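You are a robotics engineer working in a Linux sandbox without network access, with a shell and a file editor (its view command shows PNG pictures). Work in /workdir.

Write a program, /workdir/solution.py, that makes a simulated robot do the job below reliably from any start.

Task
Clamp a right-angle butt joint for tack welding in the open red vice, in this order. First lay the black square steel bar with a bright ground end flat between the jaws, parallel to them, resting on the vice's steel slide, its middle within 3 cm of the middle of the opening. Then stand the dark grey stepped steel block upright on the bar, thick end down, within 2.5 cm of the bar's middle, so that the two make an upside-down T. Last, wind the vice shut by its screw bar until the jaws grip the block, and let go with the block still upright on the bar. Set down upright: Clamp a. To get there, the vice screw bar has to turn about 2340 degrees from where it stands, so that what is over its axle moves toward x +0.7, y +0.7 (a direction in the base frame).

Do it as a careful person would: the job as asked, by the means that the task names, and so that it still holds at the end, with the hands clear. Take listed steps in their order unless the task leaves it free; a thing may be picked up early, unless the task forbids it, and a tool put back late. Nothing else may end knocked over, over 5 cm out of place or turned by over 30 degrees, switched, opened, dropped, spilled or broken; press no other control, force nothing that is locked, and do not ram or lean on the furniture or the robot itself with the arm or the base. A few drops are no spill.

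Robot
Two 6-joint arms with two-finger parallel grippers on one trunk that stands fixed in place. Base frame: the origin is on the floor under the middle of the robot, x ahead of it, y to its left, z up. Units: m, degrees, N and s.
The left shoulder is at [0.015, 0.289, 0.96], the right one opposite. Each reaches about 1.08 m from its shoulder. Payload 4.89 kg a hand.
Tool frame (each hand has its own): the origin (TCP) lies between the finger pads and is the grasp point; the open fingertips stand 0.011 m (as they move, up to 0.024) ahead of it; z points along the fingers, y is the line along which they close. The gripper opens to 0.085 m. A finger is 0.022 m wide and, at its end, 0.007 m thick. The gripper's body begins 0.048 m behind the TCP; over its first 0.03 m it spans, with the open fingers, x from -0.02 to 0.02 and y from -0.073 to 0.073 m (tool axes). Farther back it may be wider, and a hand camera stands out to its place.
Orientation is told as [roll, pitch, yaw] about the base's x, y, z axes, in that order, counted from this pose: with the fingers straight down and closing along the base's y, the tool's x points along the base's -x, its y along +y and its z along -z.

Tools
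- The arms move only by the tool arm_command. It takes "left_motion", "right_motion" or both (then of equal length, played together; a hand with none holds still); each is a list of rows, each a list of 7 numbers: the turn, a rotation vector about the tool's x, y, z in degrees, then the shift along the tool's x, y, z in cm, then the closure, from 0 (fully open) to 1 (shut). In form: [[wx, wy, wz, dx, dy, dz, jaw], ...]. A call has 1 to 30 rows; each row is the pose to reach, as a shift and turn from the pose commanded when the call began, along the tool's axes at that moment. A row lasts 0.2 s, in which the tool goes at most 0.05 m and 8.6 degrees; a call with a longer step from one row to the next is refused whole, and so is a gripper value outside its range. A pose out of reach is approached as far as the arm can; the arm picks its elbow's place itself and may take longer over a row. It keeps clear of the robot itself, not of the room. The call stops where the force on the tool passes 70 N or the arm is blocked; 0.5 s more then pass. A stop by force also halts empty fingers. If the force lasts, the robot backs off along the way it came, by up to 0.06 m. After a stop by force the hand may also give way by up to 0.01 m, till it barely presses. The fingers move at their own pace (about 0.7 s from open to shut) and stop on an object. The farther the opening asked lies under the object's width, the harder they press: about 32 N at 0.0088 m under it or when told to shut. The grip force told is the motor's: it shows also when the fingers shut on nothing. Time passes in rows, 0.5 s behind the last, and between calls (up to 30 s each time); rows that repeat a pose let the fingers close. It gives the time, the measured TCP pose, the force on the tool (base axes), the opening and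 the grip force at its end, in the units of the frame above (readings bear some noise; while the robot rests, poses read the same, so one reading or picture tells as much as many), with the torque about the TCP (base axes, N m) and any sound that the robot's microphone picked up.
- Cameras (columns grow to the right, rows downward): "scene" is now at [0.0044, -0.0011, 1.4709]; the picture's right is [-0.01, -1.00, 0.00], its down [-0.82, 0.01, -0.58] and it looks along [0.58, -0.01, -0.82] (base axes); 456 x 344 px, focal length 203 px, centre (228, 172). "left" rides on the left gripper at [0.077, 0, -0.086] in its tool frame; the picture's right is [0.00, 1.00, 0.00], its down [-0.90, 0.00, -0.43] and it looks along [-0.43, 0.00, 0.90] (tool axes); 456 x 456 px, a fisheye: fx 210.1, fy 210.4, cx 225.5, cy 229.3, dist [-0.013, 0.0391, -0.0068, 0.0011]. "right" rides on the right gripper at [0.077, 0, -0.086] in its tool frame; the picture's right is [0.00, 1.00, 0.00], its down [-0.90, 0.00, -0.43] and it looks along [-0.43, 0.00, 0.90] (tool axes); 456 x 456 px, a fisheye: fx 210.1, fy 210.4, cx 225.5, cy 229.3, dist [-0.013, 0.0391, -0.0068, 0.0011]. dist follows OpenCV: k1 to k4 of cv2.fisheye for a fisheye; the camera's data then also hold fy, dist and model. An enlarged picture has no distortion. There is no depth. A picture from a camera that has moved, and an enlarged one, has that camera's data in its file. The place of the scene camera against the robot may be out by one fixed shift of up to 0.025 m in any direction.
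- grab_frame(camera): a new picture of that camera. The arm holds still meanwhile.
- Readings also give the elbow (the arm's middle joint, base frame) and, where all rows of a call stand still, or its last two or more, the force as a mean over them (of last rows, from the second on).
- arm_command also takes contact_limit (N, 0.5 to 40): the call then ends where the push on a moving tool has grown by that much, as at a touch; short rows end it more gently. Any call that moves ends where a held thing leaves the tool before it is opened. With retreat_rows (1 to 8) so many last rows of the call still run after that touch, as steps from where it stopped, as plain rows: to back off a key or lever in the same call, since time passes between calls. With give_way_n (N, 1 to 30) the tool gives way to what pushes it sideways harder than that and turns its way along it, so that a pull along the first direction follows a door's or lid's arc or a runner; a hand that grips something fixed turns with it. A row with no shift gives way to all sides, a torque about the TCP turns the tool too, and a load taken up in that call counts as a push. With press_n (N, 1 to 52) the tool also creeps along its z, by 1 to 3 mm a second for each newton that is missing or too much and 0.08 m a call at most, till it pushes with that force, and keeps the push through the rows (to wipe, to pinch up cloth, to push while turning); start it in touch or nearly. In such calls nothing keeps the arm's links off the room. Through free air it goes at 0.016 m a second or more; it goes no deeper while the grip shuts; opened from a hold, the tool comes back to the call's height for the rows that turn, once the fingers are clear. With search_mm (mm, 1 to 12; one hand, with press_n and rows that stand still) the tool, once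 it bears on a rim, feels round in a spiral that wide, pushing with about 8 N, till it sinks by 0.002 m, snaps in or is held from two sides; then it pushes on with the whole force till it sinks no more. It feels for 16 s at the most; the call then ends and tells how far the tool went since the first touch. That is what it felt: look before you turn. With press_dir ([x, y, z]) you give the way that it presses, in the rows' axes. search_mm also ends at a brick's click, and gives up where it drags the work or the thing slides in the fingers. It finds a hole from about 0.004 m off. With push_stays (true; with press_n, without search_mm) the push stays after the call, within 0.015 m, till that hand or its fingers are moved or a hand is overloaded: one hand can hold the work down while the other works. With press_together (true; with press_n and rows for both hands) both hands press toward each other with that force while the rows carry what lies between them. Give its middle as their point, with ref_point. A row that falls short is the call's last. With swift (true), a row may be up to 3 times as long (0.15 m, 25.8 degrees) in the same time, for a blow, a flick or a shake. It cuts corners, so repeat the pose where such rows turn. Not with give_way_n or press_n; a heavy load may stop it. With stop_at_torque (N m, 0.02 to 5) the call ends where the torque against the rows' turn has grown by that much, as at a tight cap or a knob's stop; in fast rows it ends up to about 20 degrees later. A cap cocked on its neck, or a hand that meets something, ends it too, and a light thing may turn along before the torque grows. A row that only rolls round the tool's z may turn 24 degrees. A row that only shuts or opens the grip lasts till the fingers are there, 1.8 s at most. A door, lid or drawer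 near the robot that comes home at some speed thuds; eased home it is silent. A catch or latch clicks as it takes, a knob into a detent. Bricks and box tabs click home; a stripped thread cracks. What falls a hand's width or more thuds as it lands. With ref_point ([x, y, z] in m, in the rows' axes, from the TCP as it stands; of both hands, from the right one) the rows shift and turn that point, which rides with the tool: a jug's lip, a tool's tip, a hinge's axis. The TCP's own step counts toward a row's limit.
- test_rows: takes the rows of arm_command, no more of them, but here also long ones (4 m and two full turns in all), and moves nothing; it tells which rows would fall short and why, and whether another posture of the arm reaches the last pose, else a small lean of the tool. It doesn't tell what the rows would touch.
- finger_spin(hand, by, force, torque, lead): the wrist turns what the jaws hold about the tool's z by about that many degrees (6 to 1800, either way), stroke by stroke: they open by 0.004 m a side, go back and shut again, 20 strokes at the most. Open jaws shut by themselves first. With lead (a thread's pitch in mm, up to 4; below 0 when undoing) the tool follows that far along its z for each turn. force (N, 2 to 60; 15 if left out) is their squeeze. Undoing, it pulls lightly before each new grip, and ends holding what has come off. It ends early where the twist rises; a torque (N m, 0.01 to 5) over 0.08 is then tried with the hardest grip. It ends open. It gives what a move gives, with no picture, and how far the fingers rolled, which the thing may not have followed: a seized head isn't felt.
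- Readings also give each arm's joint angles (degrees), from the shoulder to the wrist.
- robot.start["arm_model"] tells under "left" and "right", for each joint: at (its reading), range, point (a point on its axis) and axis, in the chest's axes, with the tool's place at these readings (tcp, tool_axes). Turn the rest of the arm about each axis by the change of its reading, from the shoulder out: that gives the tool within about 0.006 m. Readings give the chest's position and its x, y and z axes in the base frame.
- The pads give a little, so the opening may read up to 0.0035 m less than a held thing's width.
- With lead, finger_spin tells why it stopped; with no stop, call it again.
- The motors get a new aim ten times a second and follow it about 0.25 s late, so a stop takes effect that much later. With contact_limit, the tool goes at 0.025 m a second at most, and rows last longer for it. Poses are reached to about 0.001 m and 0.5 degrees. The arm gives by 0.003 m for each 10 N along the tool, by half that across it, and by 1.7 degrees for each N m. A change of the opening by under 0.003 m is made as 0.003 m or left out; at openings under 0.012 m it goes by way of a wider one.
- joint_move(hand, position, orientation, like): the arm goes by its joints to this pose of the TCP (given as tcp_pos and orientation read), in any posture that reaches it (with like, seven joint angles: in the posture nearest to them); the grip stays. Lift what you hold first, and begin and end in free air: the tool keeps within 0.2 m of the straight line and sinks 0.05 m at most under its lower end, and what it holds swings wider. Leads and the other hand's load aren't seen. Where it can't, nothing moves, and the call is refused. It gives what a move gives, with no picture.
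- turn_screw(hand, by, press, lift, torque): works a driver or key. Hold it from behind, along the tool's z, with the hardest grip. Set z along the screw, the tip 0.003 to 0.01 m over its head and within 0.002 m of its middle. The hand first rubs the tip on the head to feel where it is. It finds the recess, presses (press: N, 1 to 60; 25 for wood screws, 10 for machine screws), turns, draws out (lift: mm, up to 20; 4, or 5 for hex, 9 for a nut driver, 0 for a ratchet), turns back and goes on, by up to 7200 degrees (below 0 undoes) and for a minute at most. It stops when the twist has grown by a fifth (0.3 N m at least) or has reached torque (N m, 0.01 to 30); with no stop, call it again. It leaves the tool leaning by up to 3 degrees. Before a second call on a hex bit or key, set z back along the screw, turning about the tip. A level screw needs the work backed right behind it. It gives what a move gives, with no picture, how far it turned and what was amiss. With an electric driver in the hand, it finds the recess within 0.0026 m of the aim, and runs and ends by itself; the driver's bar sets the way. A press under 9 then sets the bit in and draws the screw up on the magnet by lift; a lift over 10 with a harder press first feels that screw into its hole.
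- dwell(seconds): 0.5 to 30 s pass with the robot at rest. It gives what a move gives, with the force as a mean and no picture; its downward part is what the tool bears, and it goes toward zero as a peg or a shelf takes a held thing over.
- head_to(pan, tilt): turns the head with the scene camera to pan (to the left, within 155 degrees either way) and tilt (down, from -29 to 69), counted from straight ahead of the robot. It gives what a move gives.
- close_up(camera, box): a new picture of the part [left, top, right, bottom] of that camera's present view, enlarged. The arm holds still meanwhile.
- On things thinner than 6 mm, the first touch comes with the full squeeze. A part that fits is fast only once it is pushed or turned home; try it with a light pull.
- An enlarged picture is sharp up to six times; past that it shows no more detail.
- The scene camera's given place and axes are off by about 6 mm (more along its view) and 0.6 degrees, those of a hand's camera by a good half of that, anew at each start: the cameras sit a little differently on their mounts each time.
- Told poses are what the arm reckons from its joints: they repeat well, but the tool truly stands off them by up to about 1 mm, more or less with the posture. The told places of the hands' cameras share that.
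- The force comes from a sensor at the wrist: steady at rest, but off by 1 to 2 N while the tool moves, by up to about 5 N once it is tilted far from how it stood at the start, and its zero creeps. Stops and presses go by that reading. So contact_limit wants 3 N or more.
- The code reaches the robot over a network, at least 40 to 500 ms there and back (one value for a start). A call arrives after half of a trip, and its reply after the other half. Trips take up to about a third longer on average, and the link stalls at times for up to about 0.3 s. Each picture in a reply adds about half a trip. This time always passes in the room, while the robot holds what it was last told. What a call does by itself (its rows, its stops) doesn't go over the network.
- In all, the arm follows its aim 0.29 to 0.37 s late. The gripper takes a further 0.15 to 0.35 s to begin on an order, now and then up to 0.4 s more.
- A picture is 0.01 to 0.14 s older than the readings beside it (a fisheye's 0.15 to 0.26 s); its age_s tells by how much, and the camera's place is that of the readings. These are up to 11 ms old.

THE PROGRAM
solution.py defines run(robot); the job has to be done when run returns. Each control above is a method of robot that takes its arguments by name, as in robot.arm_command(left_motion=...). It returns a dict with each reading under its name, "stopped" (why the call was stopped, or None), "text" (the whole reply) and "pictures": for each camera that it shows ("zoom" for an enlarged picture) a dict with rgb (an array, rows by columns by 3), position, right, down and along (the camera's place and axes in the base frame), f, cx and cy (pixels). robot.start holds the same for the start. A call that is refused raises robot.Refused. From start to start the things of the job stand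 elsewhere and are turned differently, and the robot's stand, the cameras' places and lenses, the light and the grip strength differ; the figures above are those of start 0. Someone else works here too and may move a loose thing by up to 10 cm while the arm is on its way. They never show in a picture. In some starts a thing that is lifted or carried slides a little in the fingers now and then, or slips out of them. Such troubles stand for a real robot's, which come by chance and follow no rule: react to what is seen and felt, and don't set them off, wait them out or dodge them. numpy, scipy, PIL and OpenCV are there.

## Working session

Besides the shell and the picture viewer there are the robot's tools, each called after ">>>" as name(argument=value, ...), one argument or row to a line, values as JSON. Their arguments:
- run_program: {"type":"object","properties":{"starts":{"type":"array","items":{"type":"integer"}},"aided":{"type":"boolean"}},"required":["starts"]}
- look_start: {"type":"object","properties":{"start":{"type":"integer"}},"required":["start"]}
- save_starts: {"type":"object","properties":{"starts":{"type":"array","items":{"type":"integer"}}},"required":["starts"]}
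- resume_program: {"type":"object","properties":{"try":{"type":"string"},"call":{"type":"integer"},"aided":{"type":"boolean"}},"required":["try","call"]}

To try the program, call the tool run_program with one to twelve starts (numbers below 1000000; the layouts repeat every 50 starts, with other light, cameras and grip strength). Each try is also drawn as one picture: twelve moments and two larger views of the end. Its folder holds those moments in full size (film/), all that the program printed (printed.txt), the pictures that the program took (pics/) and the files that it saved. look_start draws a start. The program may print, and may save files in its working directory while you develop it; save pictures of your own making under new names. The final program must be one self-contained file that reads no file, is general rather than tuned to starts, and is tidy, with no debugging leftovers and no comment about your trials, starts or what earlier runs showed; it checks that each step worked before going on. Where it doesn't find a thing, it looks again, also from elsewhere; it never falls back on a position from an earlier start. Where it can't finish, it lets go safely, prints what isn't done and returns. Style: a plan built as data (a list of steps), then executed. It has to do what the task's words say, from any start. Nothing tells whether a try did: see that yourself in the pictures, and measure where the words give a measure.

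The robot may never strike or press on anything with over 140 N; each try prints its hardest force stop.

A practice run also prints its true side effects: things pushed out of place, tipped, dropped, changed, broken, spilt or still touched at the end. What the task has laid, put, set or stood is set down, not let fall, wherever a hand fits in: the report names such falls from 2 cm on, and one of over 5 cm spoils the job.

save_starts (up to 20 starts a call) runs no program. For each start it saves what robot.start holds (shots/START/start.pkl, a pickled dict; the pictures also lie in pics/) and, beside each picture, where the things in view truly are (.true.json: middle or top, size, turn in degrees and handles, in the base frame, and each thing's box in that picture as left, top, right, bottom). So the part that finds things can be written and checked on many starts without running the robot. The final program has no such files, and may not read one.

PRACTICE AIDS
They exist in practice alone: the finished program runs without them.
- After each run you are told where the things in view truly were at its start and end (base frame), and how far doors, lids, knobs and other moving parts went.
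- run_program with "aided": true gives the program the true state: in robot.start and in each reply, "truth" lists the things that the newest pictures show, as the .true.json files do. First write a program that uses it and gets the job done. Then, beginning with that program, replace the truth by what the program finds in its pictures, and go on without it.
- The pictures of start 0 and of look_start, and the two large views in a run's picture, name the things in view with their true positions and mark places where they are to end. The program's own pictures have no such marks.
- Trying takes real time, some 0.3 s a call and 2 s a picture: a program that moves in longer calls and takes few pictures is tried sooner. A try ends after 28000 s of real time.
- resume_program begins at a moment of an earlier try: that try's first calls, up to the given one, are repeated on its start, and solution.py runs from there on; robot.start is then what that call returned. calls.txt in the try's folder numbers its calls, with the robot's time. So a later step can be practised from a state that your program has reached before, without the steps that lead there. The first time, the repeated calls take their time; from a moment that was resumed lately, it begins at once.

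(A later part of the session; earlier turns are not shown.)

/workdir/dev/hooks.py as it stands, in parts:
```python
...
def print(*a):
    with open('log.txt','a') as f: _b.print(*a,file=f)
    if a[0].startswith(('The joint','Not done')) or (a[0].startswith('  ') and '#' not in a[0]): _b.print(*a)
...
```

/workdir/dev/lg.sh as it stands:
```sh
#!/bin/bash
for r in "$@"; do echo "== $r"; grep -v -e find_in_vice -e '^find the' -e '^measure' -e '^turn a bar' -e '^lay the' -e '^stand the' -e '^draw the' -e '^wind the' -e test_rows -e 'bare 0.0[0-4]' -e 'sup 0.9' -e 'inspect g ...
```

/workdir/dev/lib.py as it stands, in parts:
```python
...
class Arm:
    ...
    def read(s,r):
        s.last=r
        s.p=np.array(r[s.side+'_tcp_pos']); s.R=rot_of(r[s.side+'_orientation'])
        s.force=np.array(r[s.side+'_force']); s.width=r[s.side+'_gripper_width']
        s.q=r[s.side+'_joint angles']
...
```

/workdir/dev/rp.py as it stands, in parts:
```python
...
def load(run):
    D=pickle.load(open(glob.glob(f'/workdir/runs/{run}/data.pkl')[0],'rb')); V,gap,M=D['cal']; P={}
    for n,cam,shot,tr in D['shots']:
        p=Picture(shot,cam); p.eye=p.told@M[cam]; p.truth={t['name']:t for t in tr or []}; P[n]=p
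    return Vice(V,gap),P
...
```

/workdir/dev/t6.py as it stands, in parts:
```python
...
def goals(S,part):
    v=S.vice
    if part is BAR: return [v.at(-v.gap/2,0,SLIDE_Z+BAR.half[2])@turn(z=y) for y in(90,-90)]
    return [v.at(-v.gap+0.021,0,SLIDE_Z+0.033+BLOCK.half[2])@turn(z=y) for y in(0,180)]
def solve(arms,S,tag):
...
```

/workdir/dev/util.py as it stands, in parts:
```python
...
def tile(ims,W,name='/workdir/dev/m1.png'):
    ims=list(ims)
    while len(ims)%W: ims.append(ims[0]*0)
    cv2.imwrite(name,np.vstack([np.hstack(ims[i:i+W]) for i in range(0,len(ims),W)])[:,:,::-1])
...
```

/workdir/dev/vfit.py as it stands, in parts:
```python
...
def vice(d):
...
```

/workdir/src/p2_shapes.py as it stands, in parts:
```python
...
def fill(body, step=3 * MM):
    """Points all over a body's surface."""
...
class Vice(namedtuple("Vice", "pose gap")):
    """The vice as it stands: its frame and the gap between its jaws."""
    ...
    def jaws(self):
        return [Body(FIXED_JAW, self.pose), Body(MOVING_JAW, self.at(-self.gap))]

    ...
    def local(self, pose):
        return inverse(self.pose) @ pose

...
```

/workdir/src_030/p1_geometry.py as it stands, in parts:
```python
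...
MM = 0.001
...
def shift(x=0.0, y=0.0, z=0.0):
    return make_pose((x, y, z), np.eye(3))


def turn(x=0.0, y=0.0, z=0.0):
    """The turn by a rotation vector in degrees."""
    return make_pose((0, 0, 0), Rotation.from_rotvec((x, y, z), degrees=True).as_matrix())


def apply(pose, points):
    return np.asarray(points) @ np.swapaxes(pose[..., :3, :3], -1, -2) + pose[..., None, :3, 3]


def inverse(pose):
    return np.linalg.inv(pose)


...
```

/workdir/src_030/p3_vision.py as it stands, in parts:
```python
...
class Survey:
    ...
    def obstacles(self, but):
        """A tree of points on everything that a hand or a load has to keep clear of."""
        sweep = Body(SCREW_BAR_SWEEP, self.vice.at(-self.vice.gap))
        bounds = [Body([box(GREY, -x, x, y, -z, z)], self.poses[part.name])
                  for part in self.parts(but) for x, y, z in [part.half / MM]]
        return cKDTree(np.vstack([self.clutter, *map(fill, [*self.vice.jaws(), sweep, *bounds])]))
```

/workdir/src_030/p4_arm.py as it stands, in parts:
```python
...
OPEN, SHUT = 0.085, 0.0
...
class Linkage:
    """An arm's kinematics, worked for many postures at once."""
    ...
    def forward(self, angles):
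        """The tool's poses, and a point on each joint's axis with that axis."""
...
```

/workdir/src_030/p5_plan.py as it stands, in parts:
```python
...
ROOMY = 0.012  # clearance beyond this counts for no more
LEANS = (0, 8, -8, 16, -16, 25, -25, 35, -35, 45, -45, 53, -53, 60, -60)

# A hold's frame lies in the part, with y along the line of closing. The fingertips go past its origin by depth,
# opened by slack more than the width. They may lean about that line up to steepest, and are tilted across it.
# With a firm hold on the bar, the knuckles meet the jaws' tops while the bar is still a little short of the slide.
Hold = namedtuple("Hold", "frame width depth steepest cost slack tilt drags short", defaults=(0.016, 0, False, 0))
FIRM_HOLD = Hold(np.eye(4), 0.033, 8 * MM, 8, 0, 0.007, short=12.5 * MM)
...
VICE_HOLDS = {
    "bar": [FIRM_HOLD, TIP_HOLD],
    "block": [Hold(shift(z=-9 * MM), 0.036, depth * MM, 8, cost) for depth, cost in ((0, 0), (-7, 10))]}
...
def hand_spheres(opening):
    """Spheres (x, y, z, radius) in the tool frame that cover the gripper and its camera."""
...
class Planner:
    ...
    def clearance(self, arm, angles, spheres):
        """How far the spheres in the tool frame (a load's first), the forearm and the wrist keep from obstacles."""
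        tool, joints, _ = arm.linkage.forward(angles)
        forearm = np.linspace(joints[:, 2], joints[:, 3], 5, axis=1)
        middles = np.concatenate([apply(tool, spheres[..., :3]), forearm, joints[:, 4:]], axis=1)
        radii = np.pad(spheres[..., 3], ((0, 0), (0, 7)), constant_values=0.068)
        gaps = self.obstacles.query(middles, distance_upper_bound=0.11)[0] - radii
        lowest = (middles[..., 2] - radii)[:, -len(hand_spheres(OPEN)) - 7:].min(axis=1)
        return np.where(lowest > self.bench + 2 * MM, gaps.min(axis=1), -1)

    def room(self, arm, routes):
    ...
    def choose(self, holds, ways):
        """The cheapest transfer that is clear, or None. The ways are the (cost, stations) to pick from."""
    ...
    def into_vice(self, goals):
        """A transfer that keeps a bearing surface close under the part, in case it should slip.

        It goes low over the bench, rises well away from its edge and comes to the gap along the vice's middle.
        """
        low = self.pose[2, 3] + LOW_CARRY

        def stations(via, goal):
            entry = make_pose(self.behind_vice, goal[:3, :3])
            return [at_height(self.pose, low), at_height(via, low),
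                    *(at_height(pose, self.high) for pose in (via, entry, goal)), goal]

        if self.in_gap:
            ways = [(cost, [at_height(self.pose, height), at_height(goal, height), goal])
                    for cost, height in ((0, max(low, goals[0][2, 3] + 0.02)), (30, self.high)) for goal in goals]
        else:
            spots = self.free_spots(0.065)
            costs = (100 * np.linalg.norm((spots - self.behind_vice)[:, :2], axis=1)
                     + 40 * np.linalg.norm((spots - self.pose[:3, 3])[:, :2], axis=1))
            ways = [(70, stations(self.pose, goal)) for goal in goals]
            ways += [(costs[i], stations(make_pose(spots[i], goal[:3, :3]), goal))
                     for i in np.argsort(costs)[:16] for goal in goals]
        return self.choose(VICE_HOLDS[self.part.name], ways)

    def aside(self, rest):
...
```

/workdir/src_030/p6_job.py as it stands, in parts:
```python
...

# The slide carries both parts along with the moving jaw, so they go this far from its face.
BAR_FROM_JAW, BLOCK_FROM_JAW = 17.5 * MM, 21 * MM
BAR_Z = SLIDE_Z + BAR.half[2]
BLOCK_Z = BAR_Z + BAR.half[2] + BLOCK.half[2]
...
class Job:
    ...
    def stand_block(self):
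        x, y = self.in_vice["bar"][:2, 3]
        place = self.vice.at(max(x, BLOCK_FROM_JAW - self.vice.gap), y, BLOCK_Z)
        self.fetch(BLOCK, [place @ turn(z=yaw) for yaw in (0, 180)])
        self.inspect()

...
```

```bash
cd /workdir; dev/lg.sh 032_start177; head -120 runs/032_start173/calls.txt | tail -55 | cut -c1-200
```

```text
== 032_start177
t76 c53 vice 10 (558.1,-91.9,845.2 h-45 t0) gap 71.6 sup 0.82
t102 c70 survey 4 {'bar': '(260.0,32.6,-108.0 h90 t0)', 'block': '(116.7,434.3,-81.0 h122 t0)'}
t116 c72 plan bar right h90 lean0 hold(0,33,8,t0) via(210,-0) hi146 goal(-36,0) c-26
t143 c85 picked bar 0.0328 25.8
t145 c86 STOP at (238.0,18.5,-62.6 h-90 t180) [ 0.4 -0.2 -0.1] 0.0
  stopped in row 5 (right hand): the held thing left the tool
t202 c121 survey 4 {'bar': '(259.4,32.1,-108.0 h90 t0)', 'block': '(116.6,434.4,-81.0 h122 t0)'}
t215 c123 plan bar right h90 lean0 hold(0,33,8,t0) via(210,-0) hi146 goal(-36,0) c-26
t233 c130 pick bar d [-1.   1.3  0. ] sup 0.28
  the bar is not where it was seen
t292 c165 survey 4 {'block': '(116.6,434.2,-81.0 h121 t0)', 'bar': '(257.6,100.0,-108.0 h90 t0)'}
t303 c167 plan bar right h-90 lean0 hold(0,33,8,t0) via(210,30) hi146 goal(-36,0) c-1
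t323 c174 likeness 0.84
t332 c180 picked bar 0.0328 26.0
t346 c185 lower 0.9 [-0.1  0.  -6.2] 0.0328
t377 c204 inspect gap 71.6 {'bar': '(-34.9,0.8,-46.8 h90 t1)'}
t389 c208 lower -0.9 [0.1 0.3 0.5] 0.0264
t412 c222 inspect gap 71.6 {'bar': '(-53.3,0.1,-47.8 h90 t1)'}
t421 c226 plan block left h31 lean8 hold(0,30,3,t0) via(120,240) hi30 goal(120,240) c-9
t449 c239 picked block 0.032 25.6
t458 c242 lower 0.0 [ 0.5  0.2 -4.3] 0.032
t471 c249 plan block right h121 lean0 hold(0,36,0,t0) via(210,30) hi180 goal(-51,0) c-14
t501 c262 picked block 0.036 25.5
t514 c266 lower 37.5 [ 0.7 -0.3 -4.9] 0.036
t558 c292 inspect gap 71.6 {'bar': '(-54.3,0.5,-47.3 h90 t1)'}
t569 c296 plan block left h-0 lean0 hold(0,36,0,t0) via(-51,0) hi30 goal(-51,0) c-36
t585 c300 pick block d [ 13.5 -12.5   0. ] sup 0.38
  the block is not where it was seen
t608 c315 inspect gap 71.6 {'bar': '(-54.4,0.1,-47.1 h90 t1)'}
t642 c335 survey 4 {'bar': '(-54.4,0.1,-47.1 h90 t1)'}
t676 c352 survey 8 {'bar': '(-54.4,0.1,-47.1 h90 t1)'}
t722 c385 stray 8 block (-15.3,0.2,4.2 h-180 t30)
t722 c385 survey 8 {'bar': '(-54.4,0.1,-47.1 h90 t1)', 'block': '(-15.3,0.2,4.2 h-180 t30)'}
t761 c389 plan block left h0 lean0 hold(0,36,3,t0) via(130,0) hi94 goal(120,180) c-4
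t782 c393 pick block d [-0.1 -0.2  0. ] sup 0.79
t785 c396 pick block d [ 0.1 -0.   0. ] sup 0.78
t795 c402 picked block 0.036 25.9
t811 c407 lower 0.4 [ 0.   0.  -4.9] 0.036
t824 c414 plan block right h0 lean0 hold(0,36,0,t0) via(210,30) hi180 goal(-51,0) c-20
t853 c427 picked block 0.036 25.6
t868 c432 lower 7.7 [ 0.5 -0.9 -5.3] 0.036
t898 c450 inspect gap 71.6 {'bar': '(-54.1,-0.1,-47.1 h89 t1)', 'block': '(-50.1,0.1,12.9 h-179 t0)'}
t1046 c485 inspect gap 32.1 {'bar': '(-14.0,0.5,-46.3 h89 t2)', 'block': '(-15.1,-0.1,13.2 h-179 t0)'}
The joint is clamped.
t1054 c488 end
66 102.7 s arm_command
67 104.0 s dwell
68 104.3 s close_up
69 116.6 s arm_command
70 121.3 s test_rows
71 127.5 s arm_command
72 129.6 s arm_command
73 130.9 s dwell
74 131.3 s close_up
75 132.9 s arm_command
76 134.3 s dwell
77 134.6 s close_up
78 136.0 s arm_command
79 137.8 s arm_command
80 141.5 s arm_command
81 143.8 s arm_command
82 145.1 s dwell
83 145.4 s close_up
84 149.6 s arm_command
85 151.9 s arm_command
86 155.8 s arm_command
87 159.8 s arm_command
88 162.0 s arm_command
89 165.2 s arm_command
90 166.4 s arm_command
91 169.2 s arm_command
92 171.3 s arm_command
93 173.1 s arm_command
94 175.1 s arm_command
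95 181.2 s arm_command
96 181.6 s test_rows
97 186.0 s arm_command
98 187.3 s dwell
99 187.7 s close_up
100 188.2 s test_rows
101 191.4 s arm_command
102 192.8 s dwell
103 193.1 s close_up
104 193.6 s test_rows
105 197.4 s arm_command
106 198.7 s dwell
107 199.1 s close_up
108 203.4 s arm_command
109 204.8 s arm_command
110 208.8 s arm_command
111 209.2 s test_rows
112 212.3 s arm_command
113 213.7 s dwell
114 214.1 s close_up
115 214.6 s test_rows
116 218.8 s arm_command
117 220.1 s dwell
118 220.5 s close_up
119 224.5 s arm_command
120 224.8 s test_rows
```

```bash
cd /workdir/dev; python - <<'E'
from util import *
D=pickle.load(open('/workdir/runs/032_start173/data.pkl','rb')); V=D['cal'][0]
for n,r in D['moves']:
    if 82<=n<=90 or n in (143,):
        print(n,r['time_s'],(apply(inverse(V),[r['right_tcp_pos']])[0]*1e3).round(1),r['right_orientation'],r['right_force'],r['right_joint angles'],r['right_elbow'],r['stopped'])
    if n==86: print(r['text'])
print(D['start']['arm_model']['right'])
E
ls /workdir/runs/032_start173/ /workdir/runs/032_start173/film; sed -n 90,140p <(/workdir/dev/lg.sh 032_start173)
```

```text
84 149.6 [149.5 189.5 -57.1] [0.0, 44.6, -135.2] [0.1, -0.5, -8.0] [5.9, 54.7, 0.0, 86.7, 178.9, 63.8, 150.1] [0.404, -0.3769, 1.2052] None
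85 151.9 [150.  190.6 -80.5] [-0.1, 45.0, -135.2] [0.1, -0.9, -7.8] [5.9, 57.4, 0.0, 86.0, 181.2, 63.6, 150.2] [0.4161, -0.3758, 1.1887] None
86 155.8 [151.7 189.4 -88.2] [0.0, 45.2, -135.1] [0.0, -1.4, -0.9] [5.6, 58.3, 0.0, 85.9, 182.2, 63.3, 150.1] [0.4191, -0.3779, 1.183] stopped in row 16 (right hand): the arm was blocked; the commanded pose is now the measured one
time_s: 155.8
left_tcp_pos: [0.3804, 0.5203, 1.1297]
left_orientation: [0.1, 0.0, 0.0]
left_force: [0.0, 0.1, -0.6]
left_wrist_torque: [0.02, 0.0, 0.0]
left_gripper_width: 0.0852
left_finger_force: 0.2
left_joint angles: [-40.8, -25.6, 0.0, 111.4, 85.9, 90.1, -40.9]
left_elbow: [-0.0739, 0.295, 1.343]
right_tcp_pos: [0.8351, -0.0996, 0.756]
right_orientation: [0.0, 45.2, -135.1]
right_force: [0.0, -1.4, -0.9]
right_wrist_torque: [-0.14, 0.22, 0.06]
right_gripper_width: 0.0328
right_finger_force: 27.9
right_joint angles: [5.6, 58.3, 0.0, 85.9, 182.2, 63.3, 150.1]
right_elbow: [0.4191, -0.3779, 1.183]
right joints allow a turn about the tool's z of: [20.0, -320.0]
the right forearm leant on something, up to 69 N
chest position: [0.0, 0.0001, 0.9598]
chest axes: [[1.0, 0.0002, 0.0001], [-0.0002, 1.0, -0.0001], [-0.0001, 0.0001, 1.0]]
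head pan, tilt: [-0.1, 48.1]
hardest press of base, trunk or arm so far: 58 N
stops so far: 1
stopped in row 16 (right hand): the arm was blocked; the commanded pose is now the measured one
87 159.8 [155.1 411.4 -60.5] [0.1, 45.1, -134.9] [-1.1, -0.5, -8.6] [14.8, 85.2, 0.0, 20.5, 146.7, 69.2, 157.6] [0.468, -0.305, 0.9951] None
88 162.0 [154.2 412.1 -80.8] [0.1, 45.1, -134.9] [-0.2, -0.5, -7.9] [14.9, 87.5, 0.0, 18.7, 147.3, 69.3, 157.7] [0.4691, -0.3039, 0.9781] None
89 165.2 [154.1 412.8 -88. ] [0.0, 45.3, -135.0] [-0.5, -0.1, -5.0] [14.9, 88.7, 0.0, 17.5, 147.4, 69.1, 157.8] [0.4691, -0.3041, 0.97] stopped in row 12 (right hand): the force on the tool changed by as much as was asked; the commanded pose now lies on the row's line, as far along as the tool got
90 166.4 [154. 413. -88.] [0.1, 45.4, -135.0] [-1.6, -1.3, -1.8] [14.9, 88.8, 0.0, 17.3, 147.4, 69.1, 157.8] [0.4689, -0.304, 0.969] None
143 281.1 [151.6 310.5 -56.8] [0.4, 45.2, -134.5] [0.1, 0.2, -0.7] [11.4, 66.7, 0.0, 60.1, 166.8, 66.9, 154.6] [0.4409, -0.3361, 1.1279] stopped in row 9 (right hand): the held thing left the tool; the commanded pose is now the measured one
{'at': [13.9, 6.36, 0.0, 99.89, 106.24, 90.01, 13.9], 'range': [[-170.0, 170.0], [-95.0, 112.0], [0.0, 0.0], [2.0, 164.0], [-66.0, 273.0], [-170.0, 170.0], [-175.0, 175.0]], 'point': [[0.06, -0.42, 0.0], [0.0269, -0.286, 0.0], [0.0269, -0.286, 0.0], [0.104, -0.4019, 0.4224], [0.4693, -0.3115, 0.3127], [0.4388, -0.1882, 0.3127], [0.5359, -0.1642, 0.2127]], 'axis': [[0.0, 0.0, 1.0], [-0.2401, 0.9707, 0.0], [0.0, 0.0, 0.0], [-0.2401, 0.9707, 0.0], [0.2401, -0.9707, 0.0], [-0.9707, -0.2401, 0.0001], [0.0, -0.0002, -1.0]], 'slides': [False, False, False, False, False, False, False], 'tcp': [0.5359, -0.1643, 0.0707], 'tool_axes': [[-1.0, 0.0001, 0.0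], [0.0001, 1.0, -0.0002], [0.0, -0.0002, -1.0]]}
/workdir/runs/032_start173/:
calls.txt
data.pkl
film
film.png
log.txt
pics
printed.txt
solution.py

/workdir/runs/032_start173/film:
00_0s.png
01_40s.png
02_100s.png
03_181s.png
04_291s.png
05_447s.png
06_696s.png
07_866s.png
08_1070s.png
09_1321s.png
10_1733s.png
11_2116s.png
t1810 c830 lower 2.0 [-0.6  0.7 -5.5] 0.0328
t1844 c849 inspect gap 71.8 {'bar': '(-35.2,1.0,-46.1 h-90 t1)'}
t1855 c853 lower 1.5 [ 0.  -0.2  1.4] 0.0257
t1880 c867 inspect gap 71.8 {'bar': '(-52.8,-0.3,-46.2 h-90 t1)'}
t1889 c871 plan block left h5 lean8 hold(0,36,0,t0) via(120,150) hi180 goal(-51,-0) c2
t1917 c884 picked block 0.036 28.3
t1934 c889 lower 3.5 [ 0.  -0.6 -5.3] 0.036
t1956 c904 inspect gap 71.8 {'bar': '(-52.6,-0.1,-46.6 h-90 t0)', 'block': '(-51.8,1.2,13.8 h-180 t0)'}
t2108 c939 inspect gap 32.2 {'bar': '(-14.4,0.0,-46.7 h-86 t0)', 'block': '(-15.1,1.3,13.8 h179 t1)'}
The joint is clamped.
t2116 c942 end
```

```bash
cd /workdir/dev; python - <<'E'
from util import *
import glob,re
for d in sorted(glob.glob('/workdir/runs/0[123]*_start*')):
    try: D=pickle.load(open(d+'/data.pkl','rb'))
    except Exception as e: continue
    if 'moves' not in D: continue
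    out=[]
    for n,r in D['moves']:
        for l in r['text'].splitlines():
            if 'leant' in l or 'brush' in l or 'struck' in l or 'touched' in l: out.append((n,l))
    last=[l for l in D['moves'][-1][1]['text'].splitlines() if 'hardest' in l] if D['moves'] else ''
    if out or last: print(d[14:],out[:4],last)
E
```

```text
027_start115 [(184, 'the left forearm leant on something, up to 55 N'), (185, 'the left forearm leant on something, up to 56 N')] ['hardest press of base, trunk or arm so far: 56 N']
032_start173 [(86, 'the right forearm leant on something, up to 69 N')] ['hardest press of base, trunk or arm so far: 58 N']
```

```bash
cd /workdir/dev; python - <<'E'
from util import *
D=pickle.load(open('/workdir/runs/032_start173/data.pkl','rb')); V=D['cal'][0]
L=Linkage(D['start'],'right')
r=dict(D['moves'])[86]
a=np.array(r['right_joint angles'])[L.joints][None]
tool,j,ax=L.forward(a)
print((apply(inverse(V),j[0])*1e3).round(0)); print((ax[0]@V[:3,:3]).round(2)); print((inverse(V)@tool[0]).round(3))
print(apply(inverse(V),[r['right_elbow']])*1e3)
E
cat util.py; ls
```

```text
[[-170. -585.  116.]
 [-276. -498.  116.]
 [  55. -301.  339.]
 [ 200. -124.   21.]
 [ 102.  -44.   21.]
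 [ 152.   88.   12.]]
[[ 0.    0.    1.  ]
 [-0.77  0.63  0.  ]
 [-0.77  0.63  0.  ]
 [ 0.77 -0.63 -0.  ]
 [-0.5  -0.61 -0.62]
 [ 0.    0.71 -0.7 ]]
[[ 0.002  1.     0.002  0.152]
 [ 0.704 -0.003  0.71   0.189]
 [ 0.71   0.    -0.704 -0.088]
 [ 0.     0.     0.     1.   ]]
[[  54.53290703 -301.5854866   338.76655114]]
import sys,pickle,glob,numpy as np,time
for f in sorted(glob.glob('/workdir/src/p[1-9]*.py')): exec(open(f).read())
np.set_printoptions(suppress=True,linewidth=200)
def loadf(f):
    D=pickle.load(open(f,'rb')); piv=np.array(D['truth0']['vice screw bar']['pivot'])
    return D,shift(*piv)@turn(z=-45)@shift(0.1279,0,0.8445-piv[2])
def draw(pic,bodies,back=(),S=2):
    im=cv2.resize(np.clip(pic.rgb*min(2.0,200/np.percentile(pic.rgb,97)),0,255).astype(np.uint8),None,fx=S,fy=S,interpolation=cv2.INTER_CUBIC)
    o,pt,px,n,st=outline(pic,bodies,back)
    off=find_edges(pic,px,n,st,3) if len(o) else []
    for p,k in zip(px,off): cv2.circle(im,tuple(int(round(v)) for v in (p+0.5)*S-0.5),1,(0,255,0) if abs(k)<1.5 else (0,120,255),-1)
    return im
def tile(ims,W,name='/workdir/dev/m1.png'):
    ims=list(ims)
    while len(ims)%W: ims.append(ims[0]*0)
    cv2.imwrite(name,np.vstack([np.hstack(ims[i:i+W]) for i in range(0,len(ims),W)])[:,:,::-1])
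def calib(D,V,names,sz=0.02):
    pics=[Picture(D['pics'][n],D['pics'][n]['side']) for n in names if n in D['pics']]
    def model(x):
        for p in pics:
            m=x[5:11] if p.camera=='left' else x[11:17]; p.eye=p.told@shift(*m[:3])@turn(*m[3:])
        W=V@shift(*x[:3])@turn(z=x[3]); return [Body(FIXED_JAW,W),Body(MOVING_JAW,W@shift(-x[4]))]
    x,s=track(pics,model,[0,0,0,0,0.071]+[0]*12,[.02,.02,sz,3,.01]+([.003]*3+[.3]*3)*2,[],(10,6,3,2))
    return x,s,{k:shift(*m[:3])@turn(*m[3:]) for k,m in (('left',x[5:11]),('right',x[11:17]))}
a.txt
b.txt
build.sh
c.txt
clutter.pkl
common.py
dims.pkl
ed.py
explore1.py
explore2.py
explore3.py
explore4.py
explore5.py
gather.py
gather2.py
hooks.py
inject.py
items.pkl
kin.py
lay.py
lg.sh
lib.py
m1.png
m2.png
mont.py
mv.py
pdims.py
reach.py
resume.py
rp.py
show.py
show2.py
show3.py
t1.py
t10.py
t11.py
t12.py
t13.py
t14.py
t15.py
t16.py
t17.py
t18.py
t2.py
t3.py
t4.py
t5.py
t6.py
t7.py
t8.py
t9.py
tab.py
tab2.py
tri.py
util.py
vdims.py
vfit.py
```

View /workdir/runs/032_start173/film.png

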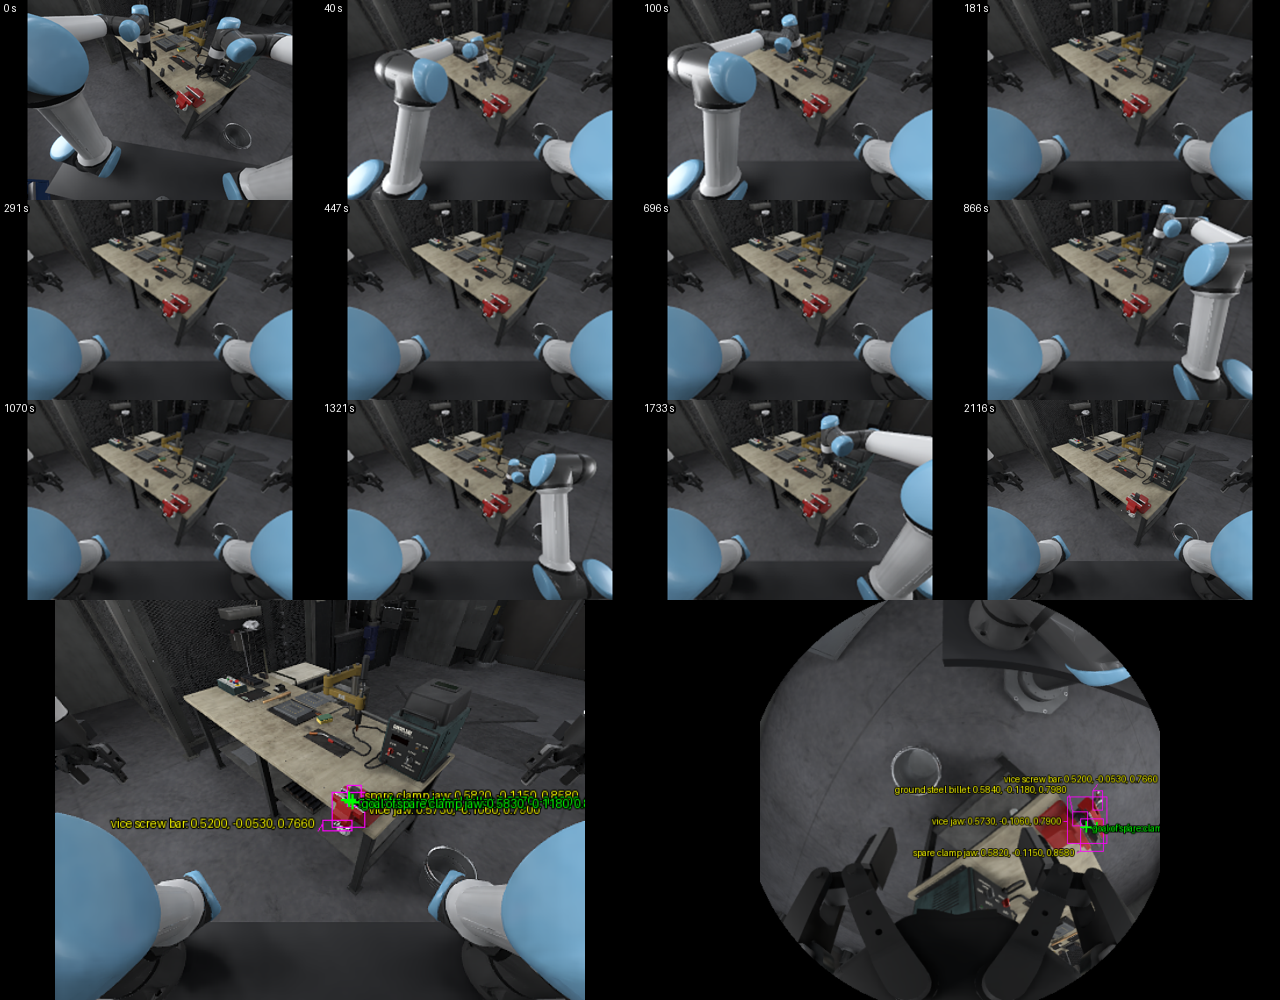

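```bash
cd /workdir/dev; ./lg.sh 027_start115 | head -40; python - <<'E'
from util import *
for run,side,ns in (('027_start115','left',range(180,189)),('032_start173','right',(85,86))):
  D=pickle.load(open(f'/workdir/runs/{run}/data.pkl','rb')); V=D['cal'][0]; vice=Vice(V,D['cal'][1])
  L=Linkage(D['start'],side); T=cKDTree(np.vstack([fill(b) for b in vice.jaws()]))
  M=dict(D['moves'])
  for n in ns:
    if n not in M: continue
    r=M[n]
    a=np.array(r[side+'_joint angles'])[L.joints][None]
    tool,j,ax=L.forward(a)
    print(n,r['stopped'],[l for l in r['text'].splitlines() if 'leant' in l],r[side+'_force'])
    print((apply(inverse(V),j[0,2:])*1e3).round(0).tolist(), (ax[0,3:]@V[:3,:3]).round(2).tolist(), (apply(inverse(V),[tool[0,:3,3]])*1e3).round(), (T.query(j[0,3:])[0]*1e3).round(1))
E
```

```text
== 027_start115
t68 c53 vice 10 (522.5,-126.5,845.9 h-45 t0) gap 71.7 sup 0.73
t91 c70 survey 4 {'block': '(76.7,474.3,-81.0 h14 t0)', 'bar': '(161.1,231.6,-108.0 h90 t0)'}
t104 c72 plan bar left h90 lean0 hold(0,33,2,t0) via(90,150) hi146 goal(-36,0) c-12
t132 c85 picked bar 0.0327 24.7
t136 c87 STOP at (88.9,150.6,59.7 h-90 t180) [ 0.4  0.5 -0.1] 0.0
  stopped in row 5 (left hand): the held thing left the tool
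t188 c122 survey 4 {'block': '(76.6,474.6,-81.0 h15 t0)', 'bar': '(147.5,151.0,-108.0 h90 t0)'}
t200 c124 plan bar left h-90 lean0 hold(0,33,2,t0) via(90,150) hi146 goal(-36,0) c-14
t217 c131 likeness 0.04
  the bar lies with another side up than before
t270 c166 survey 4 {'block': '(76.5,474.4,-81.0 h15 t0)', 'bar': '(147.5,150.8,-108.0 h90 t0)'}
t281 c168 plan bar left h90 lean0 hold(0,33,-5,t0) via(180,180) hi36 goal(180,180) c-17
t310 c175 likeness 0.11
t319 c181 picked bar 0.0333 24.3
  the left hand fell short of its goal
t393 c222 survey 4 {'block': '(76.6,474.6,-81.0 h15 t0)', 'bar': '(144.4,151.1,-108.0 h91 t0)'}
t404 c224 plan bar left h91 lean0 hold(0,33,2,t0) via(90,150) hi146 goal(-36,0) c-14
t421 c231 likeness 0.08
  the bar lies with another side up than before
t473 c266 survey 4 {'block': '(76.6,474.5,-81.0 h15 t0)', 'bar': '(144.4,151.2,-108.0 h91 t0)'}
t484 c268 plan bar right h91 lean0 hold(0,33,-5,t0) via(210,180) hi36 goal(210,180) c-16
t512 c275 likeness 0.06
t521 c281 picked bar 0.0333 24.3
t525 c282 STOP at (185.2,153.3,-50.7 h-149 t145) [ 0.5 -1.4 -1.1] 0.0
  stopped in row 16 (right hand): the held thing left the tool
t576 c317 survey 4 {'block': '(76.6,474.4,-81.0 h15 t0)', 'bar': '(177.1,172.6,-108.0 h39 t0)'}
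t588 c319 plan bar left h39 lean0 hold(0,33,2,t0) via(90,150) hi146 goal(-36,0) c-9
t607 c326 likeness 0.06
  the bar lies with another side up than before
t660 c361 survey 4 {'block': '(76.6,474.4,-81.0 h15 t0)', 'bar': '(177.3,172.6,-108.0 h39 t0)'}
t673 c363 plan bar right h-141 lean0 hold(0,33,-5,t0) via(210,120) hi36 goal(210,120) c-22
t696 c370 likeness 0.03
t705 c376 picked bar 0.0327 25.1
t715 c379 lower -3.7 [ 1.  -2.6 -8.5] 0.0327
t747 c400 survey 4 {'block': '(76.6,474.6,-81.0 h15 t0)', 'bar': '(210.0,110.5,-108.0 h-5 t0)'}
t759 c402 plan bar right h-5 lean0 hold(0,33,2,t0) via(90,150) hi146 goal(-36,0) c-5
t777 c409 likeness 0.29
  the bar lies with another side up than before
t830 c444 survey 4 {'block': '(76.6,474.5,-81.0 h15 t0)', 'bar': '(209.7,110.4,-108.0 h-5 t0)'}
182 None [] [-4.4, -3.9, -5.9]
[[-296.0, 68.0, 194.0], [77.0, 78.0, 73.0], [80.0, -49.0, 73.0], [180.0, 37.0, 22.0]] [[0.03, -1.0, -0.0], [1.0, 0.03, 0.04], [0.0, -0.84, 0.55]] [[180. 156. -56.]] [ 90.8  87.  103. ]
183 None [] [-4.3, -3.9, -5.9]
[[-293.0, 67.0, 175.0], [78.0, 77.0, 48.0], [81.0, -50.0, 48.0], [181.0, 36.0, -3.0]] [[0.02, -1.0, 0.0], [1.0, 0.02, 0.03], [0.0, -0.84, 0.54]] [[180. 156. -80.]] [72.1 67.8 85.7]
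184 None ['the left forearm leant on something, up to 55 N'] [-4.1, -3.8, -6.2]
[[-291.0, 68.0, 166.0], [80.0, 78.0, 41.0], [83.0, -49.0, 41.0], [183.0, 38.0, -10.0]] [[0.03, -1.0, 0.0], [1.0, 0.03, 0.04], [0.0, -0.84, 0.54]] [[183. 157. -87.]] [69.4 64.6 83.6]
185 None ['the left forearm leant on something, up to 56 N'] [0.2, 0.0, -7.8]
[[-342.0, 154.0, 302.0], [20.0, 248.0, 188.0], [53.0, 125.0, 188.0], [148.0, 151.0, 86.0]] [[0.25, -0.97, -0.0], [0.97, 0.25, -0.02], [0.02, -0.0, 1.0]] [[145. 151. -56.]] [258.4 198.4 170.4]
186 stopped in row 9 (left hand): the force on the tool changed by as much as was asked; the commanded pose now lies on the row's line, as far along as the tool got [] [-0.5, 0.1, -4.2]
[[-338.0, 155.0, 293.0], [20.0, 248.0, 165.0], [52.0, 125.0, 165.0], [147.0, 151.0, 63.0]] [[0.25, -0.97, 0.0], [0.97, 0.25, -0.01], [0.01, -0.0, 1.0]] [[146. 151. -79.]] [242.1 176.5 159.9]
187 None [] [0.1, 0.4, 0.1]
[[-338.0, 155.0, 292.0], [20.0, 248.0, 163.0], [52.0, 125.0, 163.0], [147.0, 150.0, 62.0]] [[0.25, -0.97, 0.0], [0.97, 0.25, -0.02], [0.02, -0.0, 1.0]] [[145. 151. -80.]] [241.2 175.3 159. ]
188 None [] [0.2, 0.1, -0.5]
[[-349.0, 152.0, 314.0], [20.0, 248.0, 224.0], [52.0, 125.0, 224.0], [148.0, 151.0, 123.0]] [[0.25, -0.97, 0.0], [0.97, 0.25, -0.01], [0.01, -0.0, 1.0]] [[146. 151. -19.]] [285.8 233.2 191.7]
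85 None [] [0.1, -0.9, -7.8]
[[51.0, -303.0, 345.0], [198.0, -122.0, 30.0], [100.0, -42.0, 30.0], [149.0, 90.0, 20.0]] [[0.78, -0.63, -0.0], [-0.5, -0.61, -0.61], [0.0, 0.71, -0.71]] [[150. 191. -80.]] [146.2  71.8  99.1]
86 stopped in row 16 (right hand): the arm was blocked; the commanded pose is now the measured one ['the right forearm leant on something, up to 69 N'] [0.0, -1.4, -0.9]
[[55.0, -301.0, 339.0], [200.0, -124.0, 21.0], [102.0, -44.0, 21.0], [152.0, 88.0, 12.0]] [[0.77, -0.63, -0.0], [-0.5, -0.61, -0.62], [0.0, 0.71, -0.7]] [[152. 189. -88.]] [143.8  70.   92.7]
```

```bash
cd /workdir; cp -r src src_032; python - <<'E'
import re
def sub(f,a,b):
    s=open(f).read(); assert s.count(a)==1,(f,a,s.count(a)); open(f,'w').write(s.replace(a,b))
sub('src/p5_plan.py','''        """How far the spheres in the tool frame (a load's first), the forearm and the wrist keep from obstacles."""
        tool, joints, _ = arm.linkage.forward(angles)
        forearm = np.linspace(joints[:, 2], joints[:, 3], 5, axis=1)
        middles = np.concatenate([apply(tool, spheres[..., :3]), forearm, joints[:, 4:]], axis=1)
        radii = np.pad(spheres[..., 3], ((0, 0), (0, 7)), constant_values=0.068)
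        gaps = self.obstacles.query(middles, distance_upper_bound=0.11)[0] - radii
        lowest = (middles[..., 2] - radii)[:, -len(hand_spheres(OPEN)) - 7:].min(axis=1)
        return np.where(lowest > self.bench + 2 * MM, gaps.min(axis=1), -1)
''','''        """How far the spheres in the tool frame (a load's first) and the arm's links keep from obstacles.

        It is -1 where the hand meets the bench or a link meets anything, which no margin excuses.
        """
        tool, joints, _ = arm.linkage.forward(angles)
        forearm = np.linspace(joints[:, 2], joints[:, 3], 5, axis=1)
        middles = np.concatenate([apply(tool, spheres[..., :3]), forearm, joints[:, 4:], apply(tool, [WRIST])], axis=1)
        radii = np.hstack([spheres[..., 3], np.tile(LINK_RADII, (len(angles), 1))])
        gaps = self.obstacles.query(middles, distance_upper_bound=0.13)[0] - radii
        lowest = (middles[..., 2] - radii)[:, -len(hand_spheres(OPEN)) - len(LINK_RADII):].min(axis=1)
        clear = (lowest > self.bench + 2 * MM) & (gaps[:, -len(LINK_RADII):].min(axis=1) > 0)
        return np.where(clear, gaps.min(axis=1), -1)
''')
sub('src/p5_plan.py','''LEANS = (0, 8, -8, 16, -16, 25, -25, 35, -35, 45, -45, 53, -53, 60, -60)
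''','''LEANS = (0, 8, -8, 16, -16, 25, -25, 35, -35, 45, -45, 53, -53, 60, -60)

# Spheres cover the links: five the forearm, then the middle wrist joint, the flange and the last joint's housing.
LINK_RADII = MM * np.array([72, 72, 72, 72, 72, 85, 68, 68])
WRIST = (0, 0, -0.242)  # that housing's place in the tool frame
''')
sub('src/p5_plan.py','''        It goes low over the bench, rises well away from its edge and comes to the gap along the vice's middle.
        """''','''        It goes low over the bench, rises well away from its edge and comes to the gap along the vice's middle.
        The block is best set with its tall side toward the moving jaw, which catches it should it rock.
        """''')
sub('src/p5_plan.py','''        return self.choose(VICE_HOLDS[self.part.name], ways)
''','''        ways = [(cost - 15 * self.vice.local(way[-1])[0, 0], way) for cost, way in ways]
        return self.choose(VICE_HOLDS[self.part.name], ways)
''')
sub('src/p6_job.py','''# The slide carries both parts along with the moving jaw, so they go this far from its face.
BAR_FROM_JAW, BLOCK_FROM_JAW = 17.5 * MM, 21 * MM
''','''# The slide carries both parts along with the moving jaw, so their centres of mass go this far from its face.
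BAR_FROM_JAW, BLOCK_FROM_JAW = 17.5 * MM, 22 * MM
BLOCK_MASS_X = -2 * MM
''')
sub('src/p6_job.py','''[place @ turn(z=yaw) for yaw in (0, 180)]''','''[place @ turn(z=yaw) @ shift(-BLOCK_MASS_X) for yaw in (0, 180)]''')
E
sed -i 's/v.at(-v.gap+0.021,0,SLIDE_Z+0.033+BLOCK.half\[2\])@turn(z=y) for/v.at(-v.gap+0.022,0,SLIDE_Z+0.033+BLOCK.half[2])@turn(z=y)@shift(0.002) for/' dev/t6.py
dev/build.sh dev; awk 'length>120{print FILENAME": "FNR}' src/*.py; nproc; cd dev
(python t6.py $(seq 0 19) > a.txt 2>&1 &  python t6.py $(seq 20 39) > b.txt 2>&1; wait); cat a.txt b.txt | cut -c1-260
```

```text
1495 solution.py
2
0 | ASIDE bar: r h90 lean14 hold(0,33,3,t-14) via(240,30) hi-30 goal(240,30) c13 | bar: r h90 lean0 hold(0,33,8,t0) via(210,0) hi117 goal(-36,0) c-26 | block: l h-31 lean0 hold(0,36,0,t0) via(120,150) hi150 goal(-47,0) c-28 24s
1 | bar: r h90 lean0 hold(0,33,8,t0) via(210,30) hi117 goal(-36,0) c-26 | block: r h117 lean0 hold(0,36,0,t0) via(210,30) hi150 goal(-47,0) c-23 14s
2 | ASIDE bar: r h-90 lean16 hold(0,33,6,t0) via(210,210) hi-30 goal(210,210) c-15 | bar: r h-90 lean0 hold(0,33,8,t0) via(210,30) hi117 goal(-36,0) c-14 | block: l h139 lean0 hold(0,36,0,t0) via(120,150) hi150 goal(-47,0) c-19 25s
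3 | bar: r h90 lean0 hold(0,33,8,t0) via(210,30) hi117 goal(-36,0) c-21 | block: r h-83 lean0 hold(0,36,0,t0) via(210,30) hi150 goal(-47,-0) c-28 20s
4 | bar: r h-90 lean8 hold(0,33,8,t0) via(210,30) hi117 goal(-36,0) c9 | block: r h138 lean0 hold(0,36,0,t0) via(210,30) hi150 goal(-47,0) c-26 18s
5 | ASIDE bar: r h-88 lean21 hold(0,33,3,t14) via(180,240) hi-30 goal(180,240) c39 | bar: r h90 lean0 hold(0,33,8,t0) via(210,30) hi117 goal(-36,0) c-19 | block: r h88 lean8 hold(0,36,0,t0) via(210,30) hi150 goal(-47,0) c-8 36s
6 | ASIDE bar: r h90 lean14 hold(0,33,3,t-14) via(240,-0) hi-30 goal(240,-0) c14 | bar: r h90 lean0 hold(0,33,8,t0) via(210,-0) hi117 goal(-36,0) c-27 | ASIDE block: r h49 lean16 hold(0,36,3,t0) via(120,180) hi-30 goal(120,180) c-6 | block: r h49 lean0 hold(0,
7 | bar: r h90 lean0 hold(0,33,8,t0) via(210,30) hi117 goal(-36,0) c-27 | block: l h-21 lean8 hold(0,36,0,t0) via(120,150) hi150 goal(-52,-0) c20 9s
8 | ASIDE bar: r h88 lean21 hold(0,33,3,t14) via(240,90) hi-30 goal(240,90) c44 | bar: r h-90 lean8 hold(0,33,8,t0) via(210,30) hi117 goal(-36,0) c-13 | block: r h-14 lean0 hold(0,36,0,t0) via(210,30) hi150 goal(-47,0) c-37 49s
9 | bar: r h-90 lean0 hold(0,33,8,t0) via(210,60) hi117 goal(-36,0) c-20 | block: r h157 lean0 hold(0,36,0,t0) via(210,30) hi150 goal(-47,0) c-19 13s
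10 | bar: r h90 lean0 hold(0,33,8,t0) via(210,30) hi117 goal(-36,0) c-23 | block: r h60 lean0 hold(0,36,0,t0) via(210,30) hi150 goal(-47,0) c-25 14s
11 | ASIDE bar: l h-90 lean14 hold(0,33,3,t14) via(150,210) hi-147 goal(150,210) c18 | bar: r h90 lean0 hold(0,33,8,t0) via(210,30) hi117 goal(-36,0) c-20 | block: l h75 lean0 hold(0,36,0,t0) via(120,150) hi150 goal(-47,0) c-24 88s
12 | bar: r h90 lean8 hold(0,33,8,t0) via(210,30) hi117 goal(-36,0) c-7 | ASIDE block: l h-126 lean35 hold(0,36,3,t0) via(210,30) hi-30 goal(210,30) c37 | block: r h54 lean0 hold(0,36,0,t0) via(210,30) hi150 goal(-47,-0) c-39 24s
13 | bar: r h-90 lean8 hold(0,33,8,t0) via(210,30) hi117 goal(-36,0) c26 | block: l h17 lean8 hold(0,36,0,t0) via(120,150) hi150 goal(-47,-0) c-11 17s
14 | bar: r h90 lean0 hold(0,33,8,t0) via(210,30) hi117 goal(-36,0) c-20 | block: l h127 lean8 hold(0,36,0,t0) via(120,150) hi150 goal(-47,-0) c-4 14s
15 | bar: r h90 lean0 hold(0,33,8,t0) via(210,30) hi117 goal(-36,0) c-19 | block: l h16 lean0 hold(0,36,0,t0) via(120,150) hi150 goal(-47,0) c-22 9s
16 | bar: r h90 lean0 hold(0,33,8,t0) via(210,30) hi117 goal(-36,0) c-25 | ASIDE block: l h49 lean8 hold(0,30,3,t0) via(120,210) hi-30 goal(120,210) c-5 | block: r h-41 lean0 hold(0,36,0,t0) via(210,30) hi150 goal(-47,-0) c-32 22s
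17 | bar: r h-90 lean0 hold(0,33,8,t0) via(210,-0) hi117 goal(-36,0) c7 | block: l h23 lean8 hold(0,36,0,t0) via(120,150) hi150 goal(-47,-0) c-13 8s
18 | bar: r h90 lean0 hold(0,33,8,t0) via(210,30) hi117 goal(-36,0) c-20 | ASIDE block: l h-166 lean45 hold(0,36,3,t0) via(210,90) hi-30 goal(210,90) c56 | block: r h149 lean0 hold(0,36,0,t0) via(210,30) hi150 goal(-47,0) c-30 28s
19 | bar: r h90 lean0 hold(0,33,8,t0) via(210,0) hi117 goal(-36,0) c-26 | block: r h84 lean0 hold(0,36,0,t0) via(210,30) hi150 goal(-47,0) c-27 13s
20 | bar: r h90 lean0 hold(0,33,8,t0) via(210,30) hi117 goal(-36,0) c-24 | block: r h37 lean8 hold(0,36,0,t0) via(210,30) hi150 goal(-47,-0) c-6 16s
21 | bar: r h90 lean0 hold(0,33,8,t0) via(210,30) hi117 goal(-36,0) c-22 | block: r h67 lean8 hold(0,36,0,t0) via(210,30) hi150 goal(-47,-0) c-10 12s
22 | ASIDE bar: r h-90 lean25 hold(-34,33,6,t0) via(240,90) hi-5 goal(240,90) c81 | bar: r h135 lean0 hold(0,33,8,t0) via(210,30) hi117 goal(-36,0) c-19 | block: l h20 lean8 hold(0,36,0,t0) via(120,150) hi150 goal(-52,-0) c14 52s
23 | ASIDE bar: r h-90 lean45 hold(0,33,-5,t0) via(180,180) hi-30 goal(180,180) c49 | bar: r h90 lean0 hold(0,33,8,t0) via(210,30) hi117 goal(-36,0) c-21 | block: l h7 lean8 hold(0,36,0,t0) via(120,150) hi150 goal(-52,-0) c17 35s
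24 | bar: r h90 lean0 hold(0,33,8,t0) via(210,30) hi117 goal(-36,0) c-16 | ASIDE block: l h-12 lean16 hold(0,30,3,t0) via(120,240) hi-30 goal(120,240) c3 | block: r h-102 lean0 hold(0,36,0,t0) via(210,30) hi150 goal(-47,0) c-26 30s
25 | bar: r h90 lean8 hold(0,33,8,t0) via(210,30) hi117 goal(-36,0) c25 | block: r h144 lean0 hold(0,36,0,t0) via(210,30) hi150 goal(-47,0) c-25 14s
26 | bar: r h-90 lean8 hold(0,33,-5,t0) via(210,30) hi117 goal(-36,0) c75 | block: l h62 lean0 hold(0,36,0,t0) via(120,150) hi150 goal(-47,0) c-23 9s
27 | bar: r h90 lean0 hold(0,33,8,t0) via(210,0) hi117 goal(-36,0) c-26 | ASIDE block: l h32 lean8 hold(0,30,3,t0) via(120,240) hi-30 goal(120,240) c-9 | block: r h122 lean0 hold(0,36,0,t0) via(210,30) hi150 goal(-47,0) c-25 27s
28 | bar: r h90 lean8 hold(0,33,8,t0) via(210,-0) hi117 goal(-36,0) c23 | block: r h-19 lean0 hold(0,36,0,t0) via(210,30) hi150 goal(-47,-0) c-33 8s
29 | bar: r h90 lean0 hold(0,33,8,t0) via(210,30) hi117 goal(-36,0) c-25 | ASIDE block: l h12 lean16 hold(0,30,3,t0) via(180,150) hi-30 goal(180,150) c10 | block: r h-78 lean0 hold(0,36,0,t0) via(210,30) hi150 goal(-47,-0) c-32 17s
30 | ASIDE bar: r h90 lean25 hold(0,33,6,t0) via(150,210) hi-30 goal(150,210) c2 | bar: r h90 lean0 hold(0,33,8,t0) via(210,30) hi117 goal(-36,0) c-20 | block: r h3 lean0 hold(0,36,0,t0) via(210,30) hi150 goal(-47,-0) c-30 25s
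31 | ASIDE bar: l h-90 lean16 hold(0,33,6,t0) via(120,210) hi-30 goal(120,210) c2 | bar: r h90 lean0 hold(0,33,8,t0) via(210,30) hi117 goal(-36,0) c-19 | block: r h133 lean8 hold(0,36,0,t0) via(210,30) hi150 goal(-47,-0) c-8 27s
32 | bar: r h90 lean0 hold(0,33,8,t0) via(210,60) hi117 goal(-36,0) c-12 | block: r h112 lean0 hold(0,36,0,t0) via(210,30) hi150 goal(-47,0) c-24 14s
33 | bar: l h90 lean0 hold(0,33,8,t0) via(120,150) hi117 goal(-36,0) c-12 | block: r h-27 lean0 hold(0,36,0,t0) via(210,30) hi150 goal(-47,0) c-31 17s
34 | ASIDE bar: r h-90 lean35 hold(0,33,6,t0) via(180,180) hi-30 goal(180,180) c21 | bar: r h90 lean0 hold(0,33,8,t0) via(210,30) hi117 goal(-36,0) c-21 | block: l h67 lean8 hold(0,36,0,t0) via(120,150) hi150 goal(-52,-0) c22 37s
35 | bar: l h90 lean0 hold(0,33,8,t0) via(120,150) hi117 goal(-36,0) c-10 | ASIDE block: l h-111 lean8 hold(0,30,3,t0) via(120,210) hi-30 goal(120,210) c-6 | block: r h159 lean0 hold(0,36,0,t0) via(210,30) hi150 goal(-47,-0) c-23 16s
36 | bar: r h90 lean0 hold(0,33,8,t0) via(210,30) hi117 goal(-36,0) c-26 | block: r h112 lean8 hold(0,36,0,t0) via(210,30) hi150 goal(-47,0) c-12 13s
37 | bar: r h90 lean0 hold(0,33,8,t0) via(210,30) hi117 goal(-36,0) c-27 | ASIDE block: l h129 lean0 hold(0,36,3,t0) via(120,270) hi-30 goal(120,270) c-25 | block: r h129 lean0 hold(0,36,0,t0) via(210,30) hi150 goal(-47,0) c-23 36s
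38 | ASIDE bar: r h90 lean53 hold(0,33,-5,t0) via(210,0) hi-30 goal(210,0) c103 | bar: r h90 lean0 hold(0,33,8,t0) via(210,0) hi117 goal(-36,0) c-28 | block: r h65 lean0 hold(0,36,0,t0) via(210,30) hi150 goal(-47,0) c-32 23s
39 | bar: r h90 lean0 hold(0,33,8,t0) via(210,30) hi117 goal(-36,0) c-15 | block: l h-4 lean8 hold(0,36,0,t0) via(120,150) hi150 goal(-52,-0) c17 12s
```

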